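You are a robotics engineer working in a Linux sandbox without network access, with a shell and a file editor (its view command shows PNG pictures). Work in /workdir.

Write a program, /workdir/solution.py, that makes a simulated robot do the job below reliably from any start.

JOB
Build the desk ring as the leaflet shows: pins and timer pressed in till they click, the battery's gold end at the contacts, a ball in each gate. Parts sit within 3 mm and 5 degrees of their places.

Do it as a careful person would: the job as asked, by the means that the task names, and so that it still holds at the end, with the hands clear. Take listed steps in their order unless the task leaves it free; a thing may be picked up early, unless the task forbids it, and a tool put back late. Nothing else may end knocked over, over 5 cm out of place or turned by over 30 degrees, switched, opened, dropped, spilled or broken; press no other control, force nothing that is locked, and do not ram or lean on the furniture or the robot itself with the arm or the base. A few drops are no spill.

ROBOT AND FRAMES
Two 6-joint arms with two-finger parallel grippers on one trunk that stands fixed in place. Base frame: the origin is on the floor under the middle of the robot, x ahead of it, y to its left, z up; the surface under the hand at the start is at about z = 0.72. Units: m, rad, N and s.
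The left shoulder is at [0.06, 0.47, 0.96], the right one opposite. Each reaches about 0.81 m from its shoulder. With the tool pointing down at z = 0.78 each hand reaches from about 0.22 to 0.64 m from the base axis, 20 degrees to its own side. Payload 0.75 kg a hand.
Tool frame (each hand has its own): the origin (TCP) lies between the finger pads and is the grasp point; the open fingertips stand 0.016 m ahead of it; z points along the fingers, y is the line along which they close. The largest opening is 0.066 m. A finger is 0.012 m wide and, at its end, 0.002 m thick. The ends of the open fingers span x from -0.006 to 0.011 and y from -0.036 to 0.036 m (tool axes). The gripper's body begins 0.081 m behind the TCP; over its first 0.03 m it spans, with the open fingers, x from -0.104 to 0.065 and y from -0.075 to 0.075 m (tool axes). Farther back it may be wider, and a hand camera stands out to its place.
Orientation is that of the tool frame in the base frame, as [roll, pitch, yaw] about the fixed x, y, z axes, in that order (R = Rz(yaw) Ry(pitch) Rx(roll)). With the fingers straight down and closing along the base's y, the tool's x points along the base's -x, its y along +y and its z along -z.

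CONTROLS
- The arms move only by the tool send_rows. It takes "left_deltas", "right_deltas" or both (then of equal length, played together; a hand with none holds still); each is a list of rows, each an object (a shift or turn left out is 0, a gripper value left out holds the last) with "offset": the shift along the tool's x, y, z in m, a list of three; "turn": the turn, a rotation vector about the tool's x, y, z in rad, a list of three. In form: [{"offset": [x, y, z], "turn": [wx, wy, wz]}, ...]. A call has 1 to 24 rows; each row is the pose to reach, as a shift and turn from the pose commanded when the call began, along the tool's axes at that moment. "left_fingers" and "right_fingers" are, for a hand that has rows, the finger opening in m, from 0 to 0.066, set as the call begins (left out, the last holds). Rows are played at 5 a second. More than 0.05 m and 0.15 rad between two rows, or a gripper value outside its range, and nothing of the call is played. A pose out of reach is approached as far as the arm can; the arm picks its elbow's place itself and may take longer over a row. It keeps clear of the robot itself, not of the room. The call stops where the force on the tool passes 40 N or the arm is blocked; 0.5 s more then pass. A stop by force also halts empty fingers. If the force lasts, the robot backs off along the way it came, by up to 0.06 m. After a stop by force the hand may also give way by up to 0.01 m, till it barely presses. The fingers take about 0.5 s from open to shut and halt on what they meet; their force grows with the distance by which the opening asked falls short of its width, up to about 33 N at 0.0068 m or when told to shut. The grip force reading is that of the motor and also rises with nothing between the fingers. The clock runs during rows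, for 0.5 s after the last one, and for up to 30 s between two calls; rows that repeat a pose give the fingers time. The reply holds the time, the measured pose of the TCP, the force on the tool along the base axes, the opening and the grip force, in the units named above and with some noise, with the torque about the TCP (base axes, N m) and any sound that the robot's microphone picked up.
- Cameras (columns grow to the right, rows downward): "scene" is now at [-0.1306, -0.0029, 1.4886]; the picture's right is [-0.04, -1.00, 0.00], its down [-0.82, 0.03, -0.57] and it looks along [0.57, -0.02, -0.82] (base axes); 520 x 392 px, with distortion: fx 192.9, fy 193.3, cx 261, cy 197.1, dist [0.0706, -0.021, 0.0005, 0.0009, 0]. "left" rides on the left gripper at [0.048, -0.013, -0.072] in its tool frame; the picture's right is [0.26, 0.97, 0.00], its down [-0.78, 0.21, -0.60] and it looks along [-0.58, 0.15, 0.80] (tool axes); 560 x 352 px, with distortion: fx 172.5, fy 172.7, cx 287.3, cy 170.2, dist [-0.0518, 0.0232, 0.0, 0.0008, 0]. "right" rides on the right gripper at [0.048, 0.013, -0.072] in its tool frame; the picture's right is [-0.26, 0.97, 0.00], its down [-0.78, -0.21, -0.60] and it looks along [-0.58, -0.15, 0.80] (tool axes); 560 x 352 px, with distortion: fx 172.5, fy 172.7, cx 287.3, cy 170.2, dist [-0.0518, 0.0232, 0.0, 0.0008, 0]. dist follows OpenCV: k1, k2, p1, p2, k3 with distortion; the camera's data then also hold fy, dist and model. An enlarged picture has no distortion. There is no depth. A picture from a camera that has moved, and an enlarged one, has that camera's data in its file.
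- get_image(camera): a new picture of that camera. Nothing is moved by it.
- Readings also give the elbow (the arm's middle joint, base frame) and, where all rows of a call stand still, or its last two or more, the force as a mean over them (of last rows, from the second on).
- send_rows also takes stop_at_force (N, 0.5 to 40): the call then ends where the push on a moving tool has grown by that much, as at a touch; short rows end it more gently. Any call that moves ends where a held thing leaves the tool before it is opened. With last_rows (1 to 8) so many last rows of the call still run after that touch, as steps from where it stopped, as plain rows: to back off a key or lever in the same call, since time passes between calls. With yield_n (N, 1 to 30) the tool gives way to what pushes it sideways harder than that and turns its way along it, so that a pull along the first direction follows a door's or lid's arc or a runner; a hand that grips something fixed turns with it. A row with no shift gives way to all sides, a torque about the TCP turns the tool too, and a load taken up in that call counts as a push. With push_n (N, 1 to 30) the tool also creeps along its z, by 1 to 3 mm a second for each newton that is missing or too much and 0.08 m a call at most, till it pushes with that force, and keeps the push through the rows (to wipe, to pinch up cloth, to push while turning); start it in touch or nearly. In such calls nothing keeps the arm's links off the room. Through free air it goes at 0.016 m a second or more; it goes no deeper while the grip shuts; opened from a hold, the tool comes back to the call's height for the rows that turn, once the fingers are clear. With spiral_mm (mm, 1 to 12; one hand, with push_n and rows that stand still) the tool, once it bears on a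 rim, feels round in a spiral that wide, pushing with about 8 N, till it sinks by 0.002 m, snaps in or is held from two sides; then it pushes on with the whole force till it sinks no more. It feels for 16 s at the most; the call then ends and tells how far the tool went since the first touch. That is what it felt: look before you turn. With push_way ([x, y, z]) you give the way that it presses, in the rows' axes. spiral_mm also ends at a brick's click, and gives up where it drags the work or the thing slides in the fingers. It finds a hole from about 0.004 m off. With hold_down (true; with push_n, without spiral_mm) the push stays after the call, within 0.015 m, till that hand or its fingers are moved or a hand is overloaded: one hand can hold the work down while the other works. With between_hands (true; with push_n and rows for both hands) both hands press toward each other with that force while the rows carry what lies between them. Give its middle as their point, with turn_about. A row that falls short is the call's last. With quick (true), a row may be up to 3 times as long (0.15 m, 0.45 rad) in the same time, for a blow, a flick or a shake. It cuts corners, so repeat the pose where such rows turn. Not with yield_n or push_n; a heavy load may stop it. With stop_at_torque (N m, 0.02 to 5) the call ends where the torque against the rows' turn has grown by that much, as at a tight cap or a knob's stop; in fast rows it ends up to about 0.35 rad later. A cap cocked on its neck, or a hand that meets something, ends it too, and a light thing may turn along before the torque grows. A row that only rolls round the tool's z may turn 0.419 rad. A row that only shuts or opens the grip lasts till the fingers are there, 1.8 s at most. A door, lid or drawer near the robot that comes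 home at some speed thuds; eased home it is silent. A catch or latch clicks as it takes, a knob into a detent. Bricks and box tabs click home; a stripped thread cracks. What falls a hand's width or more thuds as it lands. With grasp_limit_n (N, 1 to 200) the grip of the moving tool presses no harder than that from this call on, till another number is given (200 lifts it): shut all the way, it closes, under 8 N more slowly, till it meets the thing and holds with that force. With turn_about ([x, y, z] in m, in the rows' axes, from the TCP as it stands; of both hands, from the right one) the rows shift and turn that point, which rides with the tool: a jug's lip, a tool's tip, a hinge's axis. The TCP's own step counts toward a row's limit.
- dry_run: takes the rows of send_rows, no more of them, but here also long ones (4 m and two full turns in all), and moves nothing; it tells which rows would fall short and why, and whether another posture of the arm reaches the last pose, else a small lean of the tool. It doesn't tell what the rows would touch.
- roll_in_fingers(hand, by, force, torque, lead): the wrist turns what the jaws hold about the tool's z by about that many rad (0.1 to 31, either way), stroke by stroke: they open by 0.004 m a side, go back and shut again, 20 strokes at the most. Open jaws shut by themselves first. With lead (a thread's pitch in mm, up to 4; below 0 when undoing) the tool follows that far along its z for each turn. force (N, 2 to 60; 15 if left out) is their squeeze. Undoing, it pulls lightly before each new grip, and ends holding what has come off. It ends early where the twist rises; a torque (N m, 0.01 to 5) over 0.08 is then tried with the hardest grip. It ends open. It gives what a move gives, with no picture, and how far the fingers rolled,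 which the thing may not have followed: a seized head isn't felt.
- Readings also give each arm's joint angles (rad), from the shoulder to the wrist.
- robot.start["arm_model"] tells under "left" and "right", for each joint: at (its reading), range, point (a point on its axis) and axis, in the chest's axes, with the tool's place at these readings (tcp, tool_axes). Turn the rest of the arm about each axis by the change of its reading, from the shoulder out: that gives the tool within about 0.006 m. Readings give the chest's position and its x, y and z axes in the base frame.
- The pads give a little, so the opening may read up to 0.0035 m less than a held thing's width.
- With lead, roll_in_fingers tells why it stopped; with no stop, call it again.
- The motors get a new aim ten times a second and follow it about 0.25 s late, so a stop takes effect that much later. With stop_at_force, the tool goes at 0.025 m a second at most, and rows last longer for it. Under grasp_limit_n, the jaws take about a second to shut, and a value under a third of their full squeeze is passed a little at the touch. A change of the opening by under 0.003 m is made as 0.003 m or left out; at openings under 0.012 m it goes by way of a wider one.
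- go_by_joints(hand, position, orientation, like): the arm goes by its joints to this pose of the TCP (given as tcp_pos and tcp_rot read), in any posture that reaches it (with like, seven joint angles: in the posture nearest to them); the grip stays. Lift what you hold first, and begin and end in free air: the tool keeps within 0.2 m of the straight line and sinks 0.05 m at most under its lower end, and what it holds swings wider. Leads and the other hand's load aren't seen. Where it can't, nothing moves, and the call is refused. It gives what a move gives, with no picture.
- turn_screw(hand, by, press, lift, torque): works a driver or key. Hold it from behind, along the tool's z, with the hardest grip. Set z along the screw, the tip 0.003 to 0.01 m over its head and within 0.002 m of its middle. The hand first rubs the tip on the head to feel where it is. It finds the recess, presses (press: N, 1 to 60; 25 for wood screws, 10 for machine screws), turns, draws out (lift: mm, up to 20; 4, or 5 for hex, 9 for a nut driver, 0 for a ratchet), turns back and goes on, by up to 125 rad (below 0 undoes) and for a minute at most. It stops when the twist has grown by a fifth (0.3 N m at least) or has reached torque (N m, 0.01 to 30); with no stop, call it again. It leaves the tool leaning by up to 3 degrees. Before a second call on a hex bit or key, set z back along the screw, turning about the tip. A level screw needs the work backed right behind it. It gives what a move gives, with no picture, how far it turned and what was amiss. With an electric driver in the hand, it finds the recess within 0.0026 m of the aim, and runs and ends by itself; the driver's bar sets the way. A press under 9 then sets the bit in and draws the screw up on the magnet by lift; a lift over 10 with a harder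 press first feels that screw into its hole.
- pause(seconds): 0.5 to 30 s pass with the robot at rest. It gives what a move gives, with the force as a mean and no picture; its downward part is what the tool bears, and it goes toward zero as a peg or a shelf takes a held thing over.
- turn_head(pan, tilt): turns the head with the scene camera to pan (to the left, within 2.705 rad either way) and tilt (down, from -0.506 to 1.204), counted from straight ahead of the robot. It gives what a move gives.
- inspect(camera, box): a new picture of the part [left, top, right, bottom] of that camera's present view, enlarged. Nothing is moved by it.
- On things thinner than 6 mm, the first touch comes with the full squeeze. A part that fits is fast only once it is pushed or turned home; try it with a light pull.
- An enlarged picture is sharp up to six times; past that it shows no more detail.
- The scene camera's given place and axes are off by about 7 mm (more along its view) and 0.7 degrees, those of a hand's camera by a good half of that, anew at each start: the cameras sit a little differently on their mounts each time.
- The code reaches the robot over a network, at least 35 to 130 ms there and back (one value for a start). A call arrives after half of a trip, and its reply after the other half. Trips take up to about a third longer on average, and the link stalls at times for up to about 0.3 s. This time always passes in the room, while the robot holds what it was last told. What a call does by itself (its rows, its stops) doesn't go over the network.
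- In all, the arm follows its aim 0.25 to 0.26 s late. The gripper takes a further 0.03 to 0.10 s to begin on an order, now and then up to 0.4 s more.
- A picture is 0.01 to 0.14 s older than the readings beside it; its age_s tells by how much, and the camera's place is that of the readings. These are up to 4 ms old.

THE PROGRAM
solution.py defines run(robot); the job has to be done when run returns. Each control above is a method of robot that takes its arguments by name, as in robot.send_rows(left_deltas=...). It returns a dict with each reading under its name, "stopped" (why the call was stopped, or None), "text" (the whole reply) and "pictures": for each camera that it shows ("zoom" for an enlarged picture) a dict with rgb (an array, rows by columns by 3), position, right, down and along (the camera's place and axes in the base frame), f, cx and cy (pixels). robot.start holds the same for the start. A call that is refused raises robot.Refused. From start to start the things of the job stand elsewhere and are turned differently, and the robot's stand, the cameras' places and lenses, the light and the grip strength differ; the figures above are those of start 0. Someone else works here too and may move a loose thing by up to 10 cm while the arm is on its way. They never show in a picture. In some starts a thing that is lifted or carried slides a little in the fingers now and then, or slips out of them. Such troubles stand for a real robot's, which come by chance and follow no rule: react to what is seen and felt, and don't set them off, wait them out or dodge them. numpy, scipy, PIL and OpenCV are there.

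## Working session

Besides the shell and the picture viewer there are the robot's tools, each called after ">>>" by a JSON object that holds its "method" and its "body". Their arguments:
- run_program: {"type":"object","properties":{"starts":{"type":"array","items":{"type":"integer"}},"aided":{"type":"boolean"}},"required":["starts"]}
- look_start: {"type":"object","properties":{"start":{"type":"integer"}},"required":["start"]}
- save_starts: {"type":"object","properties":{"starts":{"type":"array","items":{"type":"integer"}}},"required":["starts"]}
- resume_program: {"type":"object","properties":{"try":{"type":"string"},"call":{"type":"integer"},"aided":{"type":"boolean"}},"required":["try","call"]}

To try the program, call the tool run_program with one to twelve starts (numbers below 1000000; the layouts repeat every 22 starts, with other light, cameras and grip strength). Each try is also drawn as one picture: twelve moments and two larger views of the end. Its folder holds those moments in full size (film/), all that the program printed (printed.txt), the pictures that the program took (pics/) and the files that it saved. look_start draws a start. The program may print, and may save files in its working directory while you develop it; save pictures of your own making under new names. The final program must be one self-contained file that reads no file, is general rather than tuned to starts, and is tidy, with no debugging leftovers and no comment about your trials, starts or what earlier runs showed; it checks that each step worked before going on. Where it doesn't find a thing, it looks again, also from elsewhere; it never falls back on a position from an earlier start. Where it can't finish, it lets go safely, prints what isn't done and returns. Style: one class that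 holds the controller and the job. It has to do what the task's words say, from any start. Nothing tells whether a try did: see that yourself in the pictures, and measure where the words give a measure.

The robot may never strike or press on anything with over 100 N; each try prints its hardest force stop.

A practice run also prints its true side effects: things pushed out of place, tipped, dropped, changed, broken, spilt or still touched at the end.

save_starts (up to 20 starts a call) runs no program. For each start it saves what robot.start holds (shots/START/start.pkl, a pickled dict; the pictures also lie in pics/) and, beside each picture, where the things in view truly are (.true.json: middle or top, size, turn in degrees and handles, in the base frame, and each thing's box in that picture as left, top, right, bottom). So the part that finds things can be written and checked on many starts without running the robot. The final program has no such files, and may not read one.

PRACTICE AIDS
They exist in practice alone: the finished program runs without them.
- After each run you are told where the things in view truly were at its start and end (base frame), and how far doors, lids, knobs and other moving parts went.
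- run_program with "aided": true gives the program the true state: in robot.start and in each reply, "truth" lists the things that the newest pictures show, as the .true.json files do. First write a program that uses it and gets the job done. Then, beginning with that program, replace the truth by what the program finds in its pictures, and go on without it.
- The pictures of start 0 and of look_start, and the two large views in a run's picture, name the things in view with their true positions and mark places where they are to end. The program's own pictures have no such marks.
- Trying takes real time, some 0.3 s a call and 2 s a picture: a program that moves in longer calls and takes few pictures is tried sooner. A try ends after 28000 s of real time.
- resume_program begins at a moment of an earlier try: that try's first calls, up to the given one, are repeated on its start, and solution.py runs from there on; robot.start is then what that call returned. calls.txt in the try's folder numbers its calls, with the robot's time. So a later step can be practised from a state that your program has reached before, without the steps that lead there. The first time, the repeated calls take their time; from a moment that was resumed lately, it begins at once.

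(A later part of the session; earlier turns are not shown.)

>>> {"method": "run_program", "body": {"starts": [22,23,24,25,26,27,28,29,30,31,32], "aided": true}}

```text
start 22: the program ran to its end; ended at 10 s after 17 calls; force stops 0; side effects: none; picture: runs/013_start22/film.png
truly, at the start (base frame, m): ring board middle [0.513, -0.058, 0.732], turned -88.0 degrees; coil block middle [0.663, -0.323, 0.743], turned -24.0 degrees; gate block middle [0.507, -0.302, 0.735], turned -94.0 degrees; coil block middle [0.492, -0.413, 0.743], turned -90.0 degrees; gate block middle [0.652, -0.475, 0.735], turned 59.0 degrees; grey ring curve middle [0.354, 0.29, 0.734], turned 103.0 degrees; green ring curve middle [0.479, 0.17, 0.734], turned -97.0 degrees; grey ring curve middle [0.705, 0.232, 0.734], turned 6.0 degrees; green ring curve middle [0.541, 0.366, 0.734], turned 66.0 degrees; runner ball middle [0.308, -0.24, 0.728], turned 101.0 degrees; runner ball middle [0.332, -0.289, 0.728], turned 8.0 degrees; battery pack middle [0.576, 0.151, 0.729], turned -41.0 degrees; ring pin middle [0.416, -0.233, 0.74], turned -89.0 degrees; ring pin middle [0.581, -0.296, 0.728], turned -145.0 degrees; ring pin middle [0.418, -0.329, 0.74], turned -89.0 degrees; ring pin middle [0.419, -0.377, 0.74], turned -89.0 degrees
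truly, at the end (base frame, m): ring board middle [0.513, -0.058, 0.732], turned -88.0 degrees; coil block middle [0.663, -0.323, 0.743], turned -24.0 degrees; gate block middle [0.507, -0.302, 0.735], turned -94.0 degrees; coil block middle [0.492, -0.413, 0.743], turned -90.0 degrees; gate block middle [0.652, -0.475, 0.735], turned 59.0 degrees; grey ring curve middle [0.354, 0.29, 0.734], turned 103.0 degrees; green ring curve middle [0.479, 0.17, 0.734], turned -97.0 degrees; grey ring curve middle [0.705, 0.232, 0.734], turned 6.0 degrees; green ring curve middle [0.541, 0.366, 0.734], turned 66.0 degrees; runner ball middle [0.308, -0.24, 0.728], turned 101.0 degrees; runner ball middle [0.332, -0.289, 0.728], turned 8.0 degrees; battery pack middle [0.576, 0.151, 0.729], turned -41.0 degrees; ring pin middle [0.416, -0.233, 0.74], turned -89.0 degrees; ring pin middle [0.581, -0.296, 0.728], turned -145.0 degrees; ring pin middle [0.418, -0.329, 0.74], turned -89.0 degrees; ring pin middle [0.419, -0.377, 0.74], turned -89.0 degrees

start 23: the program ran to its end; ended at 10 s after 17 calls; force stops 0; side effects: none; picture: runs/013_start23/film.png
truly, at the start (base frame, m): ring board middle [0.556, 0.105, 0.732], turned -83.0 degrees; coil block middle [0.66, -0.148, 0.743], turned -28.0 degrees; gate block middle [0.577, -0.123, 0.735], turned -81.0 degrees; coil block middle [0.69, -0.323, 0.743], turned -55.0 degrees; gate block middle [0.585, -0.272, 0.735], turned 146.0 degrees; grey ring curve middle [0.443, 0.363, 0.734], turned 90.0 degrees; green ring curve middle [0.546, 0.324, 0.734], turned -98.0 degrees; grey ring curve middle [0.654, 0.325, 0.734], turned 85.0 degrees; green ring curve middle [0.613, 0.526, 0.734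], turned -108.0 degrees; runner ball middle [0.414, -0.1, 0.747], turned -89.0 degrees; runner ball middle [0.408, -0.173, 0.748], turned -28.0 degrees; battery pack middle [0.386, 0.547, 0.729], turned 108.0 degrees; ring pin middle [0.52, -0.095, 0.728], turned -97.0 degrees; ring pin middle [0.516, -0.162, 0.728], turned 131.0 degrees; ring pin middle [0.466, -0.171, 0.74], turned -89.0 degrees; ring pin middle [0.581, -0.348, 0.728], turned -94.0 degrees
truly, at the end (base frame, m): ring board middle [0.556, 0.105, 0.732], turned -83.0 degrees; coil block middle [0.66, -0.148, 0.743], turned -28.0 degrees; gate block middle [0.577, -0.123, 0.735], turned -81.0 degrees; coil block middle [0.69, -0.323, 0.743], turned -55.0 degrees; gate block middle [0.585, -0.272, 0.735], turned 146.0 degrees; grey ring curve middle [0.443, 0.363, 0.734], turned 90.0 degrees; green ring curve middle [0.546, 0.324, 0.734], turned -98.0 degrees; grey ring curve middle [0.654, 0.325, 0.734], turned 85.0 degrees; green ring curve middle [0.613, 0.526, 0.734], turned -108.0 degrees; runner ball middle [0.408, -0.173, 0.748], turned -28.0 degrees; battery pack middle [0.386, 0.547, 0.729], turned 108.0 degrees; ring pin middle [0.52, -0.095, 0.728], turned -97.0 degrees; ring pin middle [0.516, -0.162, 0.728], turned 131.0 degrees; ring pin middle [0.466, -0.171, 0.74], turned -89.0 degrees; ring pin middle [0.581, -0.348, 0.728], turned -94.0 degrees; lap timer middle [0.413, -0.302, 0.735], turned 156.0 degrees

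start 24: the program ran to its end; ended at 10 s after 17 calls; force stops 0; side effects: none; picture: runs/013_start24/film.png
truly, at the start (base frame, m): ring board middle [0.571, 0.113, 0.732], turned -84.0 degrees; coil block middle [0.658, -0.129, 0.743], turned -78.0 degrees; gate block middle [0.589, -0.332, 0.735], turned 153.0 degrees; coil block middle [0.711, -0.238, 0.743], turned -49.0 degrees; gate block middle [0.588, -0.161, 0.735], turned -95.0 degrees; grey ring curve middle [0.395, 0.384, 0.734], turned 56.0 degrees; green ring curve middle [0.556, 0.35, 0.734], turned 113.0 degrees; grey ring curve middle [0.761, 0.387, 0.734], turned -35.0 degrees; green ring curve middle [0.615, 0.543, 0.734], turned -164.0 degrees; runner ball middle [0.364, -0.065, 0.728], turned 61.0 degrees; runner ball middle [0.37, -0.196, 0.728], turned -152.0 degrees; battery pack middle [0.376, 0.1, 0.729], turned 107.0 degrees; ring pin middle [0.397, 0.031, 0.728], turned 127.0 degrees; ring pin middle [0.478, -0.147, 0.74], turned -92.0 degrees; ring pin middle [0.476, -0.195, 0.74], turned -92.0 degrees; ring pin middle [0.597, -0.261, 0.728], turned -79.0 degrees
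truly, at the end (base frame, m): ring board middle [0.571, 0.113, 0.732], turned -84.0 degrees; coil block middle [0.658, -0.129, 0.743], turned -78.0 degrees; gate block middle [0.589, -0.332, 0.735], turned 153.0 degrees; coil block middle [0.711, -0.238, 0.743], turned -49.0 degrees; gate block middle [0.588, -0.161, 0.735], turned -95.0 degrees; grey ring curve middle [0.395, 0.384, 0.734], turned 56.0 degrees; green ring curve middle [0.556, 0.35, 0.734], turned 113.0 degrees; grey ring curve middle [0.761, 0.387, 0.734], turned -35.0 degrees; green ring curve middle [0.615, 0.543, 0.734], turned -164.0 degrees; runner ball middle [0.364, -0.065, 0.728], turned 61.0 degrees; runner ball middle [0.37, -0.196, 0.728], turned -152.0 degrees; battery pack middle [0.376, 0.1, 0.729], turned 107.0 degrees; ring pin middle [0.397, 0.031, 0.728], turned 127.0 degrees; ring pin middle [0.478, -0.147, 0.74], turned -92.0 degrees; ring pin middle [0.476, -0.195, 0.74], turned -92.0 degrees; ring pin middle [0.597, -0.261, 0.728], turned -79.0 degrees

start 25: the program ran to its end; ended at 10 s after 17 calls; force stops 0; side effects: none; picture: runs/013_start25/film.png
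truly, at the start (base frame, m): ring board middle [0.476, 0.052, 0.732], turned -90.0 degrees; coil block middle [0.645, -0.242, 0.743], turned 131.0 degrees; gate block middle [0.564, -0.14, 0.735], turned -85.0 degrees; coil block middle [0.693, -0.337, 0.743], turned 144.0 degrees; gate block middle [0.543, -0.285, 0.735], turned 66.0 degrees; grey ring curve middle [0.368, 0.282, 0.734], turned -76.0 degrees; green ring curve middle [0.481, 0.284, 0.734], turned -94.0 degrees; grey ring curve middle [0.585, 0.288, 0.734], turned 87.0 degrees; green ring curve middle [0.598, 0.472, 0.734], turned 128.0 degrees; runner ball middle [0.356, -0.201, 0.748], turned 150.0 degrees; runner ball middle [0.321, -0.22, 0.728], turned -52.0 degrees; battery pack middle [0.368, 0.454, 0.729], turned -107.0 degrees; ring pin middle [0.47, -0.148, 0.728], turned -99.0 degrees; ring pin middle [0.41, -0.171, 0.74], turned -95.0 degrees; ring pin middle [0.465, -0.287, 0.728], turned 45.0 degrees; ring pin middle [0.533, -0.366, 0.728], turned -20.0 degrees
truly, at the end (base frame, m): ring board middle [0.476, 0.052, 0.732], turned -90.0 degrees; coil block middle [0.645, -0.242, 0.743], turned 131.0 degrees; gate block middle [0.564, -0.14, 0.735], turned -85.0 degrees; coil block middle [0.693, -0.337, 0.743], turned 144.0 degrees; gate block middle [0.543, -0.285, 0.735], turned 66.0 degrees; grey ring curve middle [0.368, 0.282, 0.734], turned -76.0 degrees; green ring curve middle [0.481, 0.284, 0.734], turned -94.0 degrees; grey ring curve middle [0.585, 0.288, 0.734], turned 87.0 degrees; green ring curve middle [0.598, 0.472, 0.734], turned 128.0 degrees; runner ball middle [0.356, -0.201, 0.748], turned 150.0 degrees; runner ball middle [0.321, -0.22, 0.728], turned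 -52.0 degrees; battery pack middle [0.368, 0.454, 0.729], turned -107.0 degrees; ring pin middle [0.47, -0.148, 0.728], turned -99.0 degrees; ring pin middle [0.41, -0.171, 0.74], turned -95.0 degrees; ring pin middle [0.465, -0.287, 0.728], turned 45.0 degrees; ring pin middle [0.533, -0.366, 0.728], turned -20.0 degrees

start 26: the program ran to its end; ended at 10 s after 17 calls; force stops 0; side effects: none; picture: runs/013_start26/film.png
truly, at the start (base frame, m): ring board middle [0.45, 0.113, 0.732], turned -89.0 degrees; coil block middle [0.633, -0.172, 0.743], turned -102.0 degrees; gate block middle [0.502, -0.121, 0.735], turned -121.0 degrees; coil block middle [0.509, -0.299, 0.743], turned 2.0 degrees; gate block middle [0.459, -0.217, 0.735], turned -94.0 degrees; grey ring curve middle [0.334, 0.324, 0.734], turned -80.0 degrees; green ring curve middle [0.475, 0.351, 0.734], turned -104.0 degrees; grey ring curve middle [0.658, 0.414, 0.734], turned -69.0 degrees; green ring curve middle [0.465, 0.538, 0.734], turned 87.0 degrees; runner ball middle [0.274, -0.015, 0.728], turned 40.0 degrees; runner ball middle [0.259, -0.123, 0.728], turned -8.0 degrees; battery pack middle [0.29, 0.463, 0.729], turned -13.0 degrees; ring pin middle [0.425, -0.067, 0.728], turned 14.0 degrees; ring pin middle [0.37, -0.133, 0.74], turned -90.0 degrees; ring pin middle [0.37, -0.181, 0.74], turned -90.0 degrees; ring pin middle [0.522, -0.216, 0.728], turned 53.0 degrees
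truly, at the end (base frame, m): ring board middle [0.45, 0.113, 0.732], turned -89.0 degrees; coil block middle [0.633, -0.172, 0.743], turned -102.0 degrees; gate block middle [0.502, -0.121, 0.735], turned -121.0 degrees; coil block middle [0.509, -0.299, 0.743], turned 2.0 degrees; gate block middle [0.459, -0.217, 0.735], turned -94.0 degrees; grey ring curve middle [0.334, 0.324, 0.734], turned -80.0 degrees; green ring curve middle [0.475, 0.351, 0.734], turned -104.0 degrees; grey ring curve middle [0.658, 0.414, 0.734], turned -69.0 degrees; green ring curve middle [0.465, 0.538, 0.734], turned 87.0 degrees; runner ball middle [0.274, -0.015, 0.728], turned 40.0 degrees; runner ball middle [0.259, -0.123, 0.728], turned -8.0 degrees; battery pack middle [0.29, 0.463, 0.729], turned -13.0 degrees; ring pin middle [0.425, -0.067, 0.728], turned 14.0 degrees; ring pin middle [0.37, -0.133, 0.74], turned -90.0 degrees; ring pin middle [0.37, -0.181, 0.74], turned -90.0 degrees; ring pin middle [0.522, -0.216, 0.728], turned 53.0 degrees

start 27: the program ran to its end; ended at 10 s after 17 calls; force stops 0; side effects: none; picture: runs/013_start27/film.png
truly, at the start (base frame, m): ring board middle [0.514, -0.065, 0.732], turned -92.0 degrees; coil block middle [0.579, -0.264, 0.743], turned -179.0 degrees; gate block middle [0.547, -0.341, 0.735], turned -105.0 degrees; coil block middle [0.702, -0.414, 0.743], turned -122.0 degrees; gate block middle [0.502, -0.461, 0.735], turned -177.0 degrees; grey ring curve middle [0.432, 0.198, 0.734], turned 166.0 degrees; green ring curve middle [0.44, 0.399, 0.734], turned 23.0 degrees; grey ring curve middle [0.591, 0.15, 0.734], turned -63.0 degrees; green ring curve middle [0.577, 0.376,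 0.734], turned 95.0 degrees; runner ball middle [0.34, -0.184, 0.728], turned -8.0 degrees; runner ball middle [0.325, -0.305, 0.728], turned 25.0 degrees; battery pack middle [0.446, 0.28, 0.729], turned 0.0 degrees; ring pin middle [0.421, -0.244, 0.74], turned -89.0 degrees; ring pin middle [0.422, -0.292, 0.74], turned -89.0 degrees; ring pin middle [0.422, -0.34, 0.74], turned -89.0 degrees; ring pin middle [0.423, -0.388, 0.74], turned -89.0 degrees
truly, at the end (base frame, m): ring board middle [0.514, -0.065, 0.732], turned -92.0 degrees; coil block middle [0.579, -0.264, 0.743], turned -179.0 degrees; gate block middle [0.547, -0.341, 0.735], turned -105.0 degrees; coil block middle [0.702, -0.414, 0.743], turned -122.0 degrees; gate block middle [0.502, -0.461, 0.735], turned -177.0 degrees; grey ring curve middle [0.432, 0.198, 0.734], turned 166.0 degrees; green ring curve middle [0.44, 0.399, 0.734], turned 23.0 degrees; grey ring curve middle [0.591, 0.15, 0.734], turned -63.0 degrees; green ring curve middle [0.577, 0.376, 0.734], turned 95.0 degrees; runner ball middle [0.34, -0.184, 0.728], turned -8.0 degrees; runner ball middle [0.325, -0.305, 0.728], turned 25.0 degrees; battery pack middle [0.446, 0.28, 0.729], turned 0.0 degrees; ring pin middle [0.421, -0.244, 0.74], turned -89.0 degrees; ring pin middle [0.422, -0.292, 0.74], turned -89.0 degrees; ring pin middle [0.422, -0.34, 0.74], turned -89.0 degrees; ring pin middle [0.423, -0.388, 0.74], turned -89.0 degrees

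start 28: the program ran to its end; ended at 11 s after 17 calls; force stops 0; side effects: none; picture: runs/013_start28/film.png
truly, at the start (base frame, m): ring board middle [0.516, -0.063, 0.732], turned -87.0 degrees; coil block middle [0.578, -0.299, 0.743], turned -79.0 degrees; gate block middle [0.507, -0.254, 0.735], turned -82.0 degrees; coil block middle [0.673, -0.385, 0.743], turned -11.0 degrees; gate block middle [0.649, -0.465, 0.735], turned -155.0 degrees; grey ring curve middle [0.383, 0.152, 0.734], turned -86.0 degrees; green ring curve middle [0.51, 0.179, 0.734], turned -90.0 degrees; grey ring curve middle [0.646, 0.243, 0.734], turned -118.0 degrees; green ring curve middle [0.467, 0.343, 0.734], turned 135.0 degrees; runner ball middle [0.303, -0.269, 0.728], turned -86.0 degrees; runner ball middle [0.326, -0.347, 0.728], turned 2.0 degrees; battery pack middle [0.343, 0.421, 0.729], turned 16.0 degrees; ring pin middle [0.42, -0.235, 0.74], turned -90.0 degrees; ring pin middle [0.42, -0.283, 0.74], turned -90.0 degrees; ring pin middle [0.42, -0.331, 0.74], turned -90.0 degrees; ring pin middle [0.476, -0.372, 0.728], turned -2.0 degrees
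truly, at the end (base frame, m): ring board middle [0.516, -0.063, 0.732], turned -87.0 degrees; coil block middle [0.578, -0.299, 0.743], turned -79.0 degrees; gate block middle [0.507, -0.254, 0.735], turned -82.0 degrees; coil block middle [0.673, -0.385, 0.743], turned -11.0 degrees; gate block middle [0.649, -0.465, 0.735], turned -155.0 degrees; grey ring curve middle [0.383, 0.152, 0.734], turned -86.0 degrees; green ring curve middle [0.51, 0.179, 0.734], turned -90.0 degrees; grey ring curve middle [0.646, 0.243, 0.734], turned -118.0 degrees; green ring curve middle [0.467, 0.343, 0.734], turned 135.0 degrees; runner ball middle [0.303, -0.269, 0.728], turned -86.0 degrees; battery pack middle [0.343, 0.421, 0.729], turned 16.0 degrees; ring pin middle [0.42, -0.235, 0.74], turned -90.0 degrees; ring pin middle [0.42, -0.283, 0.74], turned -90.0 degrees; ring pin middle [0.42, -0.331, 0.74], turned -90.0 degrees; ring pin middle [0.476, -0.372, 0.728], turned -2.0 degrees; lap timer middle [0.397, -0.466, 0.735], turned -39.0 degrees

start 29: the program ran to its end; ended at 10 s after 17 calls; force stops 0; side effects: none; picture: runs/013_start29/film.png
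truly, at the start (base frame, m): ring board middle [0.445, 0.0, 0.732], turned -90.0 degrees; coil block middle [0.352, -0.457, 0.743], turned 67.0 degrees; gate block middle [0.568, -0.179, 0.735], turned 79.0 degrees; coil block middle [0.529, -0.274, 0.743], turned -166.0 degrees; gate block middle [0.515, -0.366, 0.735], turned 25.0 degrees; grey ring curve middle [0.294, 0.219, 0.734], turned 124.0 degrees; green ring curve middle [0.424, 0.258, 0.734], turned -89.0 degrees; grey ring curve middle [0.58, 0.246, 0.734], turned 66.0 degrees; green ring curve middle [0.481, 0.422, 0.734], turned 42.0 degrees; runner ball middle [0.305, -0.202, 0.748], turned -109.0 degrees; runner ball middle [0.346, -0.291, 0.748], turned -89.0 degrees; battery pack middle [0.274, 0.104, 0.729], turned 160.0 degrees; ring pin middle [0.416, -0.166, 0.728], turned -61.0 degrees; ring pin middle [0.37, -0.233, 0.74], turned -90.0 degrees; ring pin middle [0.413, -0.243, 0.728], turned 71.0 degrees; ring pin middle [0.443, -0.44, 0.728], turned 114.0 degrees
truly, at the end (base frame, m): ring board middle [0.445, 0.0, 0.732], turned -90.0 degrees; coil block middle [0.352, -0.457, 0.743], turned 67.0 degrees; gate block middle [0.568, -0.179, 0.735], turned 79.0 degrees; coil block middle [0.529, -0.274, 0.743], turned -166.0 degrees; gate block middle [0.515, -0.366, 0.735], turned 25.0 degrees; grey ring curve middle [0.294, 0.219, 0.734], turned 124.0 degrees; green ring curve middle [0.424, 0.258, 0.734], turned -89.0 degrees; grey ring curve middle [0.58, 0.246, 0.734], turned 66.0 degrees; green ring curve middle [0.481, 0.422, 0.734], turned 42.0 degrees; runner ball middle [0.305, -0.202, 0.748], turned -109.0 degrees; runner ball middle [0.346, -0.291, 0.748], turned -89.0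 degrees; battery pack middle [0.274, 0.104, 0.729], turned 160.0 degrees; ring pin middle [0.416, -0.166, 0.728], turned -61.0 degrees; ring pin middle [0.37, -0.233, 0.74], turned -90.0 degrees; ring pin middle [0.413, -0.243, 0.728], turned 71.0 degrees; ring pin middle [0.443, -0.44, 0.728], turned 114.0 degrees

start 30: the program ran to its end; ended at 11 s after 17 calls; force stops 0; side effects: none; picture: runs/013_start30/film.png
truly, at the start (base frame, m): ring board middle [0.408, -0.084, 0.732], turned 0.0 degrees; coil block middle [0.567, -0.299, 0.743], turned -83.0 degrees; gate block middle [0.488, -0.282, 0.735], turned -67.0 degrees; coil block middle [0.666, -0.421, 0.743], turned 103.0 degrees; gate block middle [0.561, -0.475, 0.735], turned -74.0 degrees; grey ring curve middle [0.323, 0.129, 0.734], turned -91.0 degrees; green ring curve middle [0.443, 0.128, 0.734], turned -96.0 degrees; grey ring curve middle [0.554, 0.125, 0.734], turned 85.0 degrees; green ring curve middle [0.435, 0.308, 0.734], turned -140.0 degrees; runner ball middle [0.311, -0.264, 0.748], turned 142.0 degrees; runner ball middle [0.35, -0.365, 0.748], turned 8.0 degrees; battery pack middle [0.304, 0.292, 0.729], turned 168.0 degrees; ring pin middle [0.424, -0.254, 0.728], turned -104.0 degrees; ring pin middle [0.408, -0.339, 0.728], turned -89.0 degrees; ring pin middle [0.543, -0.37, 0.728], turned -171.0 degrees; ring pin middle [0.463, -0.372, 0.728], turned 139.0 degrees
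truly, at the end (base frame, m): ring board middle [0.408, -0.084, 0.732], turned 0.0 degrees; coil block middle [0.567, -0.299, 0.743], turned -83.0 degrees; gate block middle [0.488, -0.282, 0.735], turned -67.0 degrees; coil block middle [0.666, -0.421, 0.743], turned 103.0 degrees; gate block middle [0.561, -0.475, 0.735], turned -74.0 degrees; grey ring curve middle [0.323, 0.129, 0.734], turned -91.0 degrees; green ring curve middle [0.443, 0.128, 0.734], turned -96.0 degrees; grey ring curve middle [0.554, 0.125, 0.734], turned 85.0 degrees; green ring curve middle [0.435, 0.308, 0.734], turned -140.0 degrees; runner ball middle [0.311, -0.264, 0.748], turned 142.0 degrees; runner ball middle [0.35, -0.365, 0.748], turned 8.0 degrees; battery pack middle [0.304, 0.292, 0.729], turned 168.0 degrees; ring pin middle [0.424, -0.254, 0.728], turned -104.0 degrees; ring pin middle [0.408, -0.339, 0.728], turned -89.0 degrees; ring pin middle [0.543, -0.37, 0.728], turned -171.0 degrees; ring pin middle [0.463, -0.372, 0.728], turned 139.0 degrees

start 31: the program ran to its end; ended at 11 s after 17 calls; force stops 0; side effects: none; picture: runs/013_start31/film.png
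truly, at the start (base frame, m): ring board middle [0.559, 0.0, 0.732], turned -93.0 degrees; coil block middle [0.761, -0.286, 0.743], turned -7.0 degrees; gate block middle [0.655, -0.339, 0.735], turned 121.0 degrees; coil block middle [0.569, -0.408, 0.743], turned 96.0 degrees; gate block middle [0.628, -0.218, 0.735], turned -174.0 degrees; grey ring curve middle [0.401, 0.218, 0.734], turned -155.0 degrees; green ring curve middle [0.546, 0.25, 0.734], turned -95.0 degrees; grey ring curve middle [0.662, 0.226, 0.734], turned 89.0 degrees; green ring curve middle [0.671, 0.376, 0.734], turned 178.0 degrees; runner ball middle [0.369, -0.185, 0.728], turned -162.0 degrees; runner ball middle [0.357, -0.266, 0.728], turned 156.0 degrees; battery pack middle [0.387, 0.022, 0.729], turned 162.0 degrees; ring pin middle [0.521, -0.202, 0.728], turned -77.0 degrees; ring pin middle [0.47, -0.233, 0.74], turned -90.0 degrees; ring pin middle [0.537, -0.287, 0.728], turned -18.0 degrees; ring pin middle [0.47, -0.329, 0.74], turned -90.0 degrees
truly, at the end (base frame, m): ring board middle [0.559, 0.0, 0.732], turned -93.0 degrees; coil block middle [0.761, -0.286, 0.743], turned -7.0 degrees; gate block middle [0.655, -0.339, 0.735], turned 121.0 degrees; coil block middle [0.569, -0.408, 0.743], turned 96.0 degrees; gate block middle [0.628, -0.218, 0.735], turned -174.0 degrees; grey ring curve middle [0.401, 0.218, 0.734], turned -155.0 degrees; green ring curve middle [0.546, 0.25, 0.734], turned -95.0 degrees; grey ring curve middle [0.662, 0.226, 0.734], turned 89.0 degrees; green ring curve middle [0.671, 0.376, 0.734], turned 178.0 degrees; runner ball middle [0.369, -0.185, 0.728], turned -162.0 degrees; runner ball middle [0.357, -0.266, 0.728], turned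 156.0 degrees; battery pack middle [0.387, 0.022, 0.729], turned 162.0 degrees; ring pin middle [0.521, -0.202, 0.728], turned -77.0 degrees; ring pin middle [0.47, -0.233, 0.74], turned -90.0 degrees; ring pin middle [0.537, -0.287, 0.728], turned -18.0 degrees; ring pin middle [0.47, -0.329, 0.74], turned -90.0 degrees

start 32: the program ran to its end; ended at 10 s after 17 calls; force stops 0; side effects: none; picture: runs/013_start32/film.png
truly, at the start (base frame, m): ring board middle [0.552, -0.009, 0.732], turned -88.0 degrees; coil block middle [0.647, -0.192, 0.743], turned -124.0 degrees; gate block middle [0.567, -0.2, 0.735], turned -87.0 degrees; coil block middle [0.572, -0.302, 0.743], turned -25.0 degrees; gate block middle [0.743, -0.272, 0.735], turned 179.0 degrees; grey ring curve middle [0.407, 0.223, 0.734], turned -72.0 degrees; green ring curve middle [0.552, 0.218, 0.734], turned -115.0 degrees; grey ring curve middle [0.692, 0.308, 0.734], turned 73.0 degrees; green ring curve middle [0.557, 0.396, 0.734], turned 71.0 degrees; runner ball middle [0.419, -0.178, 0.748], turned 5.0 degrees; runner ball middle [0.435, -0.268, 0.748], turned -19.0 degrees; battery pack middle [0.431, 0.418, 0.729], turned -89.0 degrees; ring pin middle [0.484, -0.187, 0.74], turned -95.0 degrees; ring pin middle [0.48, -0.234, 0.74], turned -95.0 degrees; ring pin middle [0.475, -0.282, 0.74], turned -95.0 degrees; ring pin middle [0.482, -0.45, 0.728], turned -17.0 degrees
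truly, at the end (base frame, m): ring board middle [0.552, -0.009, 0.732], turned -88.0 degrees; coil block middle [0.647, -0.192, 0.743], turned -124.0 degrees; gate block middle [0.567, -0.2, 0.735], turned -87.0 degrees; coil block middle [0.572, -0.302, 0.743], turned -25.0 degrees; gate block middle [0.743, -0.272, 0.735], turned 179.0 degrees; grey ring curve middle [0.407, 0.223, 0.734], turned -72.0 degrees; green ring curve middle [0.552, 0.218, 0.734], turned -115.0 degrees; grey ring curve middle [0.692, 0.308, 0.734], turned 73.0 degrees; green ring curve middle [0.557, 0.396, 0.734], turned 71.0 degrees; runner ball middle [0.419, -0.178, 0.748], turned 5.0 degrees; runner ball middle [0.435, -0.268, 0.748], turned -19.0 degrees; battery pack middle [0.431, 0.418, 0.729], turned -89.0 degrees; ring pin middle [0.484, -0.187, 0.74], turned -95.0 degrees; ring pin middle [0.48, -0.234, 0.74], turned -95.0 degrees; ring pin middle [0.475, -0.282, 0.74], turned -95.0 degrees; ring pin middle [0.482, -0.45, 0.728], turned -17.0 degrees
```

>>> {"method": "run_program", "body": {"starts": [33,34,35,36,37,38,39,40,41], "aided": true}}

```text
start 33: the program ran to its end; ended at 10 s after 17 calls; force stops 0; side effects: none; picture: runs/014_start33/film.png
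truly, at the start (base frame, m): ring board middle [0.536, 0.108, 0.732], turned -89.0 degrees; coil block middle [0.676, -0.092, 0.743], turned -98.0 degrees; gate block middle [0.581, -0.147, 0.735], turned 57.0 degrees; coil block middle [0.66, -0.246, 0.743], turned 61.0 degrees; gate block middle [0.57, -0.263, 0.735], turned -165.0 degrees; grey ring curve middle [0.43, 0.323, 0.734], turned -90.0 degrees; green ring curve middle [0.543, 0.346, 0.734], turned -94.0 degrees; grey ring curve middle [0.653, 0.341, 0.734], turned 81.0 degrees; green ring curve middle [0.685, 0.523, 0.734], turned -23.0 degrees; runner ball middle [0.403, -0.155, 0.748], turned -46.0 degrees; runner ball middle [0.356, -0.198, 0.728], turned -126.0 degrees; battery pack middle [0.569, 0.473, 0.729], turned 75.0 degrees; ring pin middle [0.497, -0.03, 0.728], turned 106.0 degrees; ring pin middle [0.47, -0.133, 0.74], turned -90.0 degrees; ring pin middle [0.47, -0.181, 0.74], turned -90.0 degrees; ring pin middle [0.53, -0.363, 0.728], turned 16.0 degrees
truly, at the end (base frame, m): ring board middle [0.536, 0.108, 0.732], turned -89.0 degrees; coil block middle [0.676, -0.092, 0.743], turned -98.0 degrees; gate block middle [0.581, -0.147, 0.735], turned 57.0 degrees; coil block middle [0.66, -0.246, 0.743], turned 61.0 degrees; gate block middle [0.57, -0.263, 0.735], turned -165.0 degrees; grey ring curve middle [0.43, 0.323, 0.734], turned -90.0 degrees; green ring curve middle [0.543, 0.346, 0.734], turned -94.0 degrees; grey ring curve middle [0.653, 0.341, 0.734], turned 81.0 degrees; green ring curve middle [0.685, 0.523, 0.734], turned -23.0 degrees; runner ball middle [0.403, -0.155, 0.748], turned -46.0 degrees; runner ball middle [0.356, -0.198, 0.728], turned -126.0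 degrees; battery pack middle [0.569, 0.473, 0.729], turned 75.0 degrees; ring pin middle [0.497, -0.03, 0.728], turned 106.0 degrees; ring pin middle [0.47, -0.133, 0.74], turned -90.0 degrees; ring pin middle [0.47, -0.181, 0.74], turned -90.0 degrees; ring pin middle [0.53, -0.363, 0.728], turned 16.0 degrees

start 34: the program ran to its end; ended at 10 s after 17 calls; force stops 0; side effects: none; picture: runs/014_start34/film.png
truly, at the start (base frame, m): ring board middle [0.437, -0.104, 0.732], turned -7.0 degrees; coil block middle [0.561, -0.421, 0.743], turned -24.0 degrees; gate block middle [0.593, -0.511, 0.735], turned 162.0 degrees; coil block middle [0.527, -0.3, 0.743], turned -140.0 degrees; gate block middle [0.473, -0.401, 0.735], turned -88.0 degrees; grey ring curve middle [0.341, 0.116, 0.734], turned -91.0 degrees; green ring curve middle [0.449, 0.141, 0.734], turned -99.0 degrees; grey ring curve middle [0.555, 0.142, 0.734], turned 93.0 degrees; green ring curve middle [0.475, 0.335, 0.734], turned -36.0 degrees; runner ball middle [0.268, -0.27, 0.728], turned 78.0 degrees; runner ball middle [0.278, -0.326, 0.728], turned 134.0 degrees; battery pack middle [0.327, 0.242, 0.729], turned 10.0 degrees; ring pin middle [0.426, -0.336, 0.728], turned 84.0 degrees; ring pin middle [0.37, -0.333, 0.74], turned -90.0 degrees; ring pin middle [0.461, -0.328, 0.728], turned -94.0 degrees; ring pin middle [0.425, -0.481, 0.728], turned -107.0 degrees
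truly, at the end (base frame, m): ring board middle [0.437, -0.104, 0.732], turned -7.0 degrees; coil block middle [0.561, -0.421, 0.743], turned -24.0 degrees; gate block middle [0.593, -0.511, 0.735], turned 162.0 degrees; coil block middle [0.527, -0.3, 0.743], turned -140.0 degrees; gate block middle [0.473, -0.401, 0.735], turned -88.0 degrees; grey ring curve middle [0.341, 0.116, 0.734], turned -91.0 degrees; green ring curve middle [0.449, 0.141, 0.734], turned -99.0 degrees; grey ring curve middle [0.555, 0.142, 0.734], turned 93.0 degrees; green ring curve middle [0.475, 0.335, 0.734], turned -36.0 degrees; runner ball middle [0.268, -0.27, 0.728], turned 78.0 degrees; runner ball middle [0.278, -0.326, 0.728], turned 134.0 degrees; battery pack middle [0.327, 0.242, 0.729], turned 10.0 degrees; ring pin middle [0.426, -0.336, 0.728], turned 84.0 degrees; ring pin middle [0.37, -0.333, 0.74], turned -90.0 degrees; ring pin middle [0.461, -0.328, 0.728], turned -94.0 degrees; ring pin middle [0.425, -0.481, 0.728], turned -107.0 degrees

start 35: the program ran to its end; ended at 9 s after 17 calls; force stops 0; side effects: none; picture: runs/014_start35/film.png
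truly, at the start (base frame, m): ring board middle [0.445, -0.1, 0.732], turned -90.0 degrees; coil block middle [0.452, -0.462, 0.743], turned 99.0 degrees; gate block middle [0.633, -0.411, 0.735], turned -90.0 degrees; coil block middle [0.484, -0.359, 0.743], turned -29.0 degrees; gate block middle [0.553, -0.449, 0.735], turned -104.0 degrees; grey ring curve middle [0.301, 0.131, 0.734], turned -130.0 degrees; green ring curve middle [0.455, 0.085, 0.734], turned -4.0 degrees; grey ring curve middle [0.539, 0.215, 0.734], turned 176.0 degrees; green ring curve middle [0.385, 0.304, 0.734], turned -43.0 degrees; runner ball middle [0.317, -0.273, 0.748], turned 125.0 degrees; battery pack middle [0.282, 0.301, 0.729], turned 96.0 degrees; ring pin middle [0.445, -0.282, 0.728], turned -173.0 degrees; ring pin middle [0.37, -0.333, 0.74], turned -90.0 degrees; ring pin middle [0.418, -0.378, 0.728], turned -98.0 degrees; ring pin middle [0.37, -0.429, 0.74], turned -90.0 degrees; lap timer middle [0.348, -0.52, 0.731], turned -39.0 degrees
truly, at the end (base frame, m): ring board middle [0.445, -0.1, 0.732], turned -90.0 degrees; coil block middle [0.452, -0.462, 0.743], turned 99.0 degrees; gate block middle [0.633, -0.411, 0.735], turned -90.0 degrees; coil block middle [0.484, -0.359, 0.743], turned -29.0 degrees; gate block middle [0.553, -0.449, 0.735], turned -104.0 degrees; grey ring curve middle [0.301, 0.131, 0.734], turned -130.0 degrees; green ring curve middle [0.455, 0.085, 0.734], turned -4.0 degrees; grey ring curve middle [0.539, 0.215, 0.734], turned 176.0 degrees; green ring curve middle [0.385, 0.304, 0.734], turned -43.0 degrees; runner ball middle [0.317, -0.273, 0.748], turned 125.0 degrees; runner ball middle [0.267, -0.346, 0.728], turned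 -136.0 degrees; battery pack middle [0.282, 0.301, 0.729], turned 96.0 degrees; ring pin middle [0.445, -0.282, 0.728], turned -173.0 degrees; ring pin middle [0.37, -0.333, 0.74], turned -90.0 degrees; ring pin middle [0.418, -0.378, 0.728], turned -98.0 degrees; ring pin middle [0.37, -0.429, 0.74], turned -90.0 degrees

start 36: the program ran to its end; ended at 10 s after 17 calls; force stops 0; side effects: none; picture: runs/014_start36/film.png
truly, at the start (base frame, m): ring board middle [0.456, 0.013, 0.732], turned -88.0 degrees; coil block middle [0.702, -0.246, 0.743], turned -8.0 degrees; gate block middle [0.457, -0.183, 0.735], turned -53.0 degrees; coil block middle [0.456, -0.445, 0.743], turned 123.0 degrees; gate block middle [0.495, -0.303, 0.735], turned -124.0 degrees; grey ring curve middle [0.326, 0.247, 0.734], turned -88.0 degrees; green ring curve middle [0.431, 0.241, 0.734], turned -99.0 degrees; grey ring curve middle [0.547, 0.24, 0.734], turned -92.0 degrees; green ring curve middle [0.521, 0.409, 0.734], turned -72.0 degrees; runner ball middle [0.287, -0.126, 0.728], turned 97.0 degrees; battery pack middle [0.313, 0.396, 0.729], turned 78.0 degrees; ring pin middle [0.337, -0.14, 0.728], turned 133.0 degrees; ring pin middle [0.37, -0.233, 0.74], turned -90.0 degrees; ring pin middle [0.37, -0.281, 0.74], turned -90.0 degrees; ring pin middle [0.419, -0.259, 0.728], turned 161.0 degrees; lap timer middle [0.276, -0.351, 0.736], turned -136.0 degrees
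truly, at the end (base frame, m): ring board middle [0.456, 0.013, 0.732], turned -88.0 degrees; coil block middle [0.702, -0.246, 0.743], turned -8.0 degrees; gate block middle [0.457, -0.183, 0.735], turned -53.0 degrees; coil block middle [0.456, -0.445, 0.743], turned 123.0 degrees; gate block middle [0.495, -0.303, 0.735], turned -124.0 degrees; grey ring curve middle [0.326, 0.247, 0.734], turned -88.0 degrees; green ring curve middle [0.431, 0.241, 0.734], turned -99.0 degrees; grey ring curve middle [0.547, 0.24, 0.734], turned -92.0 degrees; green ring curve middle [0.521, 0.409, 0.734], turned -72.0 degrees; runner ball middle [0.287, -0.126, 0.728], turned 97.0 degrees; runner ball middle [0.283, -0.211, 0.728], turned 95.0 degrees; battery pack middle [0.313, 0.396, 0.729], turned 78.0 degrees; ring pin middle [0.337, -0.14, 0.728], turned 133.0 degrees; ring pin middle [0.37, -0.233, 0.74], turned -90.0 degrees; ring pin middle [0.37, -0.281, 0.74], turned -90.0 degrees; ring pin middle [0.419, -0.259, 0.728], turned 161.0 degrees

start 37: the program ran to its end; ended at 10 s after 17 calls; force stops 0; side effects: none; picture: runs/014_start37/film.png
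truly, at the start (base frame, m): ring board middle [0.454, -0.036, 0.732], turned -88.0 degrees; coil block middle [0.541, -0.345, 0.743], turned -89.0 degrees; gate block middle [0.547, -0.23, 0.735], turned -155.0 degrees; coil block middle [0.656, -0.307, 0.743], turned -46.0 degrees; gate block middle [0.455, -0.389, 0.735], turned 20.0 degrees; grey ring curve middle [0.326, 0.237, 0.734], turned 94.0 degrees; green ring curve middle [0.446, 0.191, 0.734], turned -94.0 degrees; grey ring curve middle [0.554, 0.175, 0.734], turned 85.0 degrees; green ring curve middle [0.547, 0.382, 0.734], turned 53.0 degrees; runner ball middle [0.311, -0.41, 0.748], turned 115.0 degrees; battery pack middle [0.358, 0.397, 0.729], turned -25.0 degrees; ring pin middle [0.358, -0.28, 0.74], turned -88.0 degrees; ring pin middle [0.36, -0.328, 0.74], turned -88.0 degrees; ring pin middle [0.361, -0.376, 0.74], turned -88.0 degrees; ring pin middle [0.363, -0.424, 0.74], turned -88.0 degrees; lap timer middle [0.312, -0.518, 0.731], turned 76.0 degrees
truly, at the end (base frame, m): ring board middle [0.454, -0.036, 0.732], turned -88.0 degrees; coil block middle [0.541, -0.345, 0.743], turned -89.0 degrees; gate block middle [0.547, -0.23, 0.735], turned -155.0 degrees; coil block middle [0.656, -0.307, 0.743], turned -46.0 degrees; gate block middle [0.455, -0.389, 0.735], turned 20.0 degrees; grey ring curve middle [0.326, 0.237, 0.734], turned 94.0 degrees; green ring curve middle [0.446, 0.191, 0.734], turned -94.0 degrees; grey ring curve middle [0.554, 0.175, 0.734], turned 85.0 degrees; green ring curve middle [0.547, 0.382, 0.734], turned 53.0 degrees; runner ball middle [0.261, -0.215, 0.728], turned 70.0 degrees; battery pack middle [0.358, 0.397, 0.729], turned -25.0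 degrees; ring pin middle [0.358, -0.28, 0.74], turned -88.0 degrees; ring pin middle [0.36, -0.328, 0.74], turned -88.0 degrees; ring pin middle [0.361, -0.376, 0.74], turned -88.0 degrees; ring pin middle [0.363, -0.424, 0.74], turned -88.0 degrees; lap timer middle [0.312, -0.518, 0.731], turned 76.0 degrees

start 38: the program ran to its end; ended at 10 s after 17 calls; force stops 0; side effects: none; picture: runs/014_start38/film.png
truly, at the start (base frame, m): ring board middle [0.495, 0.0, 0.732], turned -90.0 degrees; coil block middle [0.544, -0.285, 0.743], turned -12.0 degrees; gate block middle [0.545, -0.199, 0.735], turned -148.0 degrees; coil block middle [0.657, -0.28, 0.743], turned 161.0 degrees; gate block middle [0.513, -0.389, 0.735], turned -154.0 degrees; grey ring curve middle [0.468, 0.218, 0.734], turned -60.0 degrees; green ring curve middle [0.394, 0.364, 0.734], turned -180.0 degrees; grey ring curve middle [0.59, 0.22, 0.734], turned 92.0 degrees; green ring curve middle [0.638, 0.388, 0.734], turned -43.0 degrees; runner ball middle [0.326, -0.238, 0.728], turned -81.0 degrees; runner ball middle [0.378, -0.276, 0.748], turned -140.0 degrees; battery pack middle [0.407, 0.451, 0.729], turned 110.0 degrees; ring pin middle [0.42, -0.185, 0.74], turned -90.0 degrees; ring pin middle [0.42, -0.233, 0.74], turned -90.0 degrees; ring pin middle [0.42, -0.281, 0.74], turned -90.0 degrees; ring pin middle [0.376, -0.471, 0.728], turned -55.0 degrees
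truly, at the end (base frame, m): ring board middle [0.495, 0.0, 0.732], turned -90.0 degrees; coil block middle [0.544, -0.285, 0.743], turned -12.0 degrees; gate block middle [0.545, -0.199, 0.735], turned -148.0 degrees; coil block middle [0.657, -0.28, 0.743], turned 161.0 degrees; gate block middle [0.513, -0.389, 0.735], turned -154.0 degrees; grey ring curve middle [0.468, 0.218, 0.734], turned -60.0 degrees; green ring curve middle [0.394, 0.364, 0.734], turned -180.0 degrees; grey ring curve middle [0.59, 0.22, 0.734], turned 92.0 degrees; green ring curve middle [0.638, 0.388, 0.734], turned -43.0 degrees; runner ball middle [0.326, -0.238, 0.728], turned -81.0 degrees; runner ball middle [0.378, -0.276, 0.748], turned -140.0 degrees; battery pack middle [0.407, 0.451, 0.729], turned 110.0 degrees; ring pin middle [0.42, -0.185, 0.74], turned -90.0 degrees; ring pin middle [0.42, -0.233, 0.74], turned -90.0 degrees; ring pin middle [0.42, -0.281, 0.74], turned -90.0 degrees; ring pin middle [0.376, -0.471, 0.728], turned -55.0 degrees

start 39: the program ran to its end; ended at 10 s after 17 calls; force stops 0; side effects: none; picture: runs/014_start39/film.png
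truly, at the start (base frame, m): ring board middle [0.5, -0.038, 0.732], turned -87.0 degrees; coil block middle [0.786, -0.377, 0.743], turned -147.0 degrees; gate block middle [0.693, -0.203, 0.735], turned 1.0 degrees; coil block middle [0.596, -0.398, 0.743], turned 177.0 degrees; gate block middle [0.683, -0.326, 0.735], turned -154.0 degrees; grey ring curve middle [0.41, 0.205, 0.734], turned -87.0 degrees; green ring curve middle [0.529, 0.196, 0.734], turned -115.0 degrees; grey ring curve middle [0.654, 0.175, 0.734], turned 85.0 degrees; green ring curve middle [0.432, 0.365, 0.734], turned 109.0 degrees; runner ball middle [0.379, -0.244, 0.728], turned 13.0 degrees; runner ball middle [0.382, -0.343, 0.728], turned -61.0 degrees; battery pack middle [0.585, 0.39, 0.729], turned -34.0 degrees; ring pin middle [0.47, -0.283, 0.74], turned -90.0 degrees; ring pin middle [0.47, -0.331, 0.74], turned -90.0 degrees; ring pin middle [0.514, -0.37, 0.728], turned -12.0 degrees; lap timer middle [0.415, -0.467, 0.734], turned 106.0 degrees
truly, at the end (base frame, m): ring board middle [0.5, -0.038, 0.732], turned -87.0 degrees; coil block middle [0.786, -0.377, 0.743], turned -147.0 degrees; gate block middle [0.693, -0.203, 0.735], turned 1.0 degrees; coil block middle [0.596, -0.398, 0.743], turned 177.0 degrees; gate block middle [0.683, -0.326, 0.735], turned -154.0 degrees; grey ring curve middle [0.41, 0.205, 0.734], turned -87.0 degrees; green ring curve middle [0.529, 0.196, 0.734], turned -115.0 degrees; grey ring curve middle [0.654, 0.175, 0.734], turned 85.0 degrees; green ring curve middle [0.432, 0.365, 0.734], turned 109.0 degrees; runner ball middle [0.379, -0.244, 0.728], turned 13.0 degrees; runner ball middle [0.382, -0.343, 0.728], turned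 -61.0 degrees; battery pack middle [0.585, 0.39, 0.729], turned -34.0 degrees; ring pin middle [0.563, -0.199, 0.728], turned -101.0 degrees; ring pin middle [0.47, -0.283, 0.74], turned -90.0 degrees; ring pin middle [0.47, -0.331, 0.74], turned -90.0 degrees; ring pin middle [0.514, -0.37, 0.728], turned -12.0 degrees

start 40: the program ran to its end; ended at 11 s after 17 calls; force stops 0; side effects: none; picture: runs/014_start40/film.png
truly, at the start (base frame, m): ring board middle [0.458, 0.006, 0.732], turned 5.0 degrees; coil block middle [0.609, -0.298, 0.743], turned 28.0 degrees; gate block middle [0.55, -0.201, 0.735], turned -167.0 degrees; coil block middle [0.619, -0.419, 0.743], turned -145.0 degrees; gate block middle [0.482, -0.312, 0.735], turned -2.0 degrees; grey ring curve middle [0.32, 0.24, 0.734], turned -89.0 degrees; green ring curve middle [0.439, 0.229, 0.734], turned -102.0 degrees; grey ring curve middle [0.557, 0.242, 0.734], turned 90.0 degrees; green ring curve middle [0.454, 0.41, 0.734], turned -23.0 degrees; runner ball middle [0.271, -0.234, 0.728], turned -162.0 degrees; runner ball middle [0.252, -0.293, 0.728], turned 140.0 degrees; battery pack middle [0.338, 0.378, 0.729], turned 17.0 degrees; ring pin middle [0.398, -0.179, 0.74], turned -89.0 degrees; ring pin middle [0.398, -0.227, 0.74], turned -89.0 degrees; ring pin middle [0.399, -0.275, 0.74], turned -89.0 degrees; ring pin middle [0.41, -0.464, 0.728], turned 23.0 degrees
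truly, at the end (base frame, m): ring board middle [0.458, 0.006, 0.732], turned 5.0 degrees; coil block middle [0.609, -0.298, 0.743], turned 28.0 degrees; gate block middle [0.55, -0.201, 0.735], turned -167.0 degrees; coil block middle [0.619, -0.419, 0.743], turned -145.0 degrees; gate block middle [0.482, -0.312, 0.735], turned -2.0 degrees; grey ring curve middle [0.32, 0.24, 0.734], turned -89.0 degrees; green ring curve middle [0.439, 0.229, 0.734], turned -102.0 degrees; grey ring curve middle [0.557, 0.242, 0.734], turned 90.0 degrees; green ring curve middle [0.454, 0.41, 0.734], turned -23.0 degrees; runner ball middle [0.271, -0.234, 0.728], turned -162.0 degrees; runner ball middle [0.252, -0.293, 0.728], turned 140.0 degrees; battery pack middle [0.338, 0.378, 0.729], turned 17.0 degrees; ring pin middle [0.398, -0.179, 0.74], turned -89.0 degrees; ring pin middle [0.398, -0.227, 0.74], turned -89.0 degrees; ring pin middle [0.399, -0.275, 0.74], turned -89.0 degrees; ring pin middle [0.41, -0.464, 0.728], turned 23.0 degrees

start 41: the program ran to its end; ended at 10 s after 17 calls; force stops 0; side effects: none; picture: runs/014_start41/film.png
truly, at the start (base frame, m): ring board middle [0.536, -0.006, 0.732], turned -86.0 degrees; coil block middle [0.649, -0.234, 0.743], turned -108.0 degrees; gate block middle [0.559, -0.261, 0.735], turned -179.0 degrees; coil block middle [0.705, -0.373, 0.743], turned 141.0 degrees; gate block middle [0.546, -0.376, 0.735], turned -3.0 degrees; grey ring curve middle [0.407, 0.362, 0.734], turned 35.0 degrees; green ring curve middle [0.566, 0.268, 0.734], turned -126.0 degrees; grey ring curve middle [0.404, 0.208, 0.734], turned -36.0 degrees; green ring curve middle [0.65, 0.434, 0.734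], turned 5.0 degrees; runner ball middle [0.414, -0.188, 0.748], turned 172.0 degrees; runner ball middle [0.417, -0.31, 0.748], turned 132.0 degrees; battery pack middle [0.538, 0.425, 0.729], turned 111.0 degrees; ring pin middle [0.521, -0.207, 0.728], turned 115.0 degrees; ring pin middle [0.463, -0.234, 0.74], turned -90.0 degrees; ring pin middle [0.464, -0.282, 0.74], turned -90.0 degrees; ring pin middle [0.464, -0.33, 0.74], turned -90.0 degrees
truly, at the end (base frame, m): ring board middle [0.536, -0.006, 0.732], turned -86.0 degrees; coil block middle [0.649, -0.234, 0.743], turned -108.0 degrees; gate block middle [0.559, -0.261, 0.735], turned -179.0 degrees; coil block middle [0.705, -0.373, 0.743], turned 141.0 degrees; gate block middle [0.546, -0.376, 0.735], turned -3.0 degrees; grey ring curve middle [0.407, 0.362, 0.734], turned 35.0 degrees; green ring curve middle [0.566, 0.268, 0.734], turned -126.0 degrees; grey ring curve middle [0.404, 0.208, 0.734], turned -36.0 degrees; green ring curve middle [0.65, 0.434, 0.734], turned 5.0 degrees; runner ball middle [0.414, -0.188, 0.748], turned 172.0 degrees; runner ball middle [0.417, -0.31, 0.748], turned 132.0 degrees; battery pack middle [0.538, 0.425, 0.729], turned 111.0 degrees; ring pin middle [0.521, -0.207, 0.728], turned 115.0 degrees; ring pin middle [0.463, -0.234, 0.74], turned -90.0 degrees; ring pin middle [0.464, -0.282, 0.74], turned -90.0 degrees; ring pin middle [0.464, -0.33, 0.74], turned -90.0 degrees
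```

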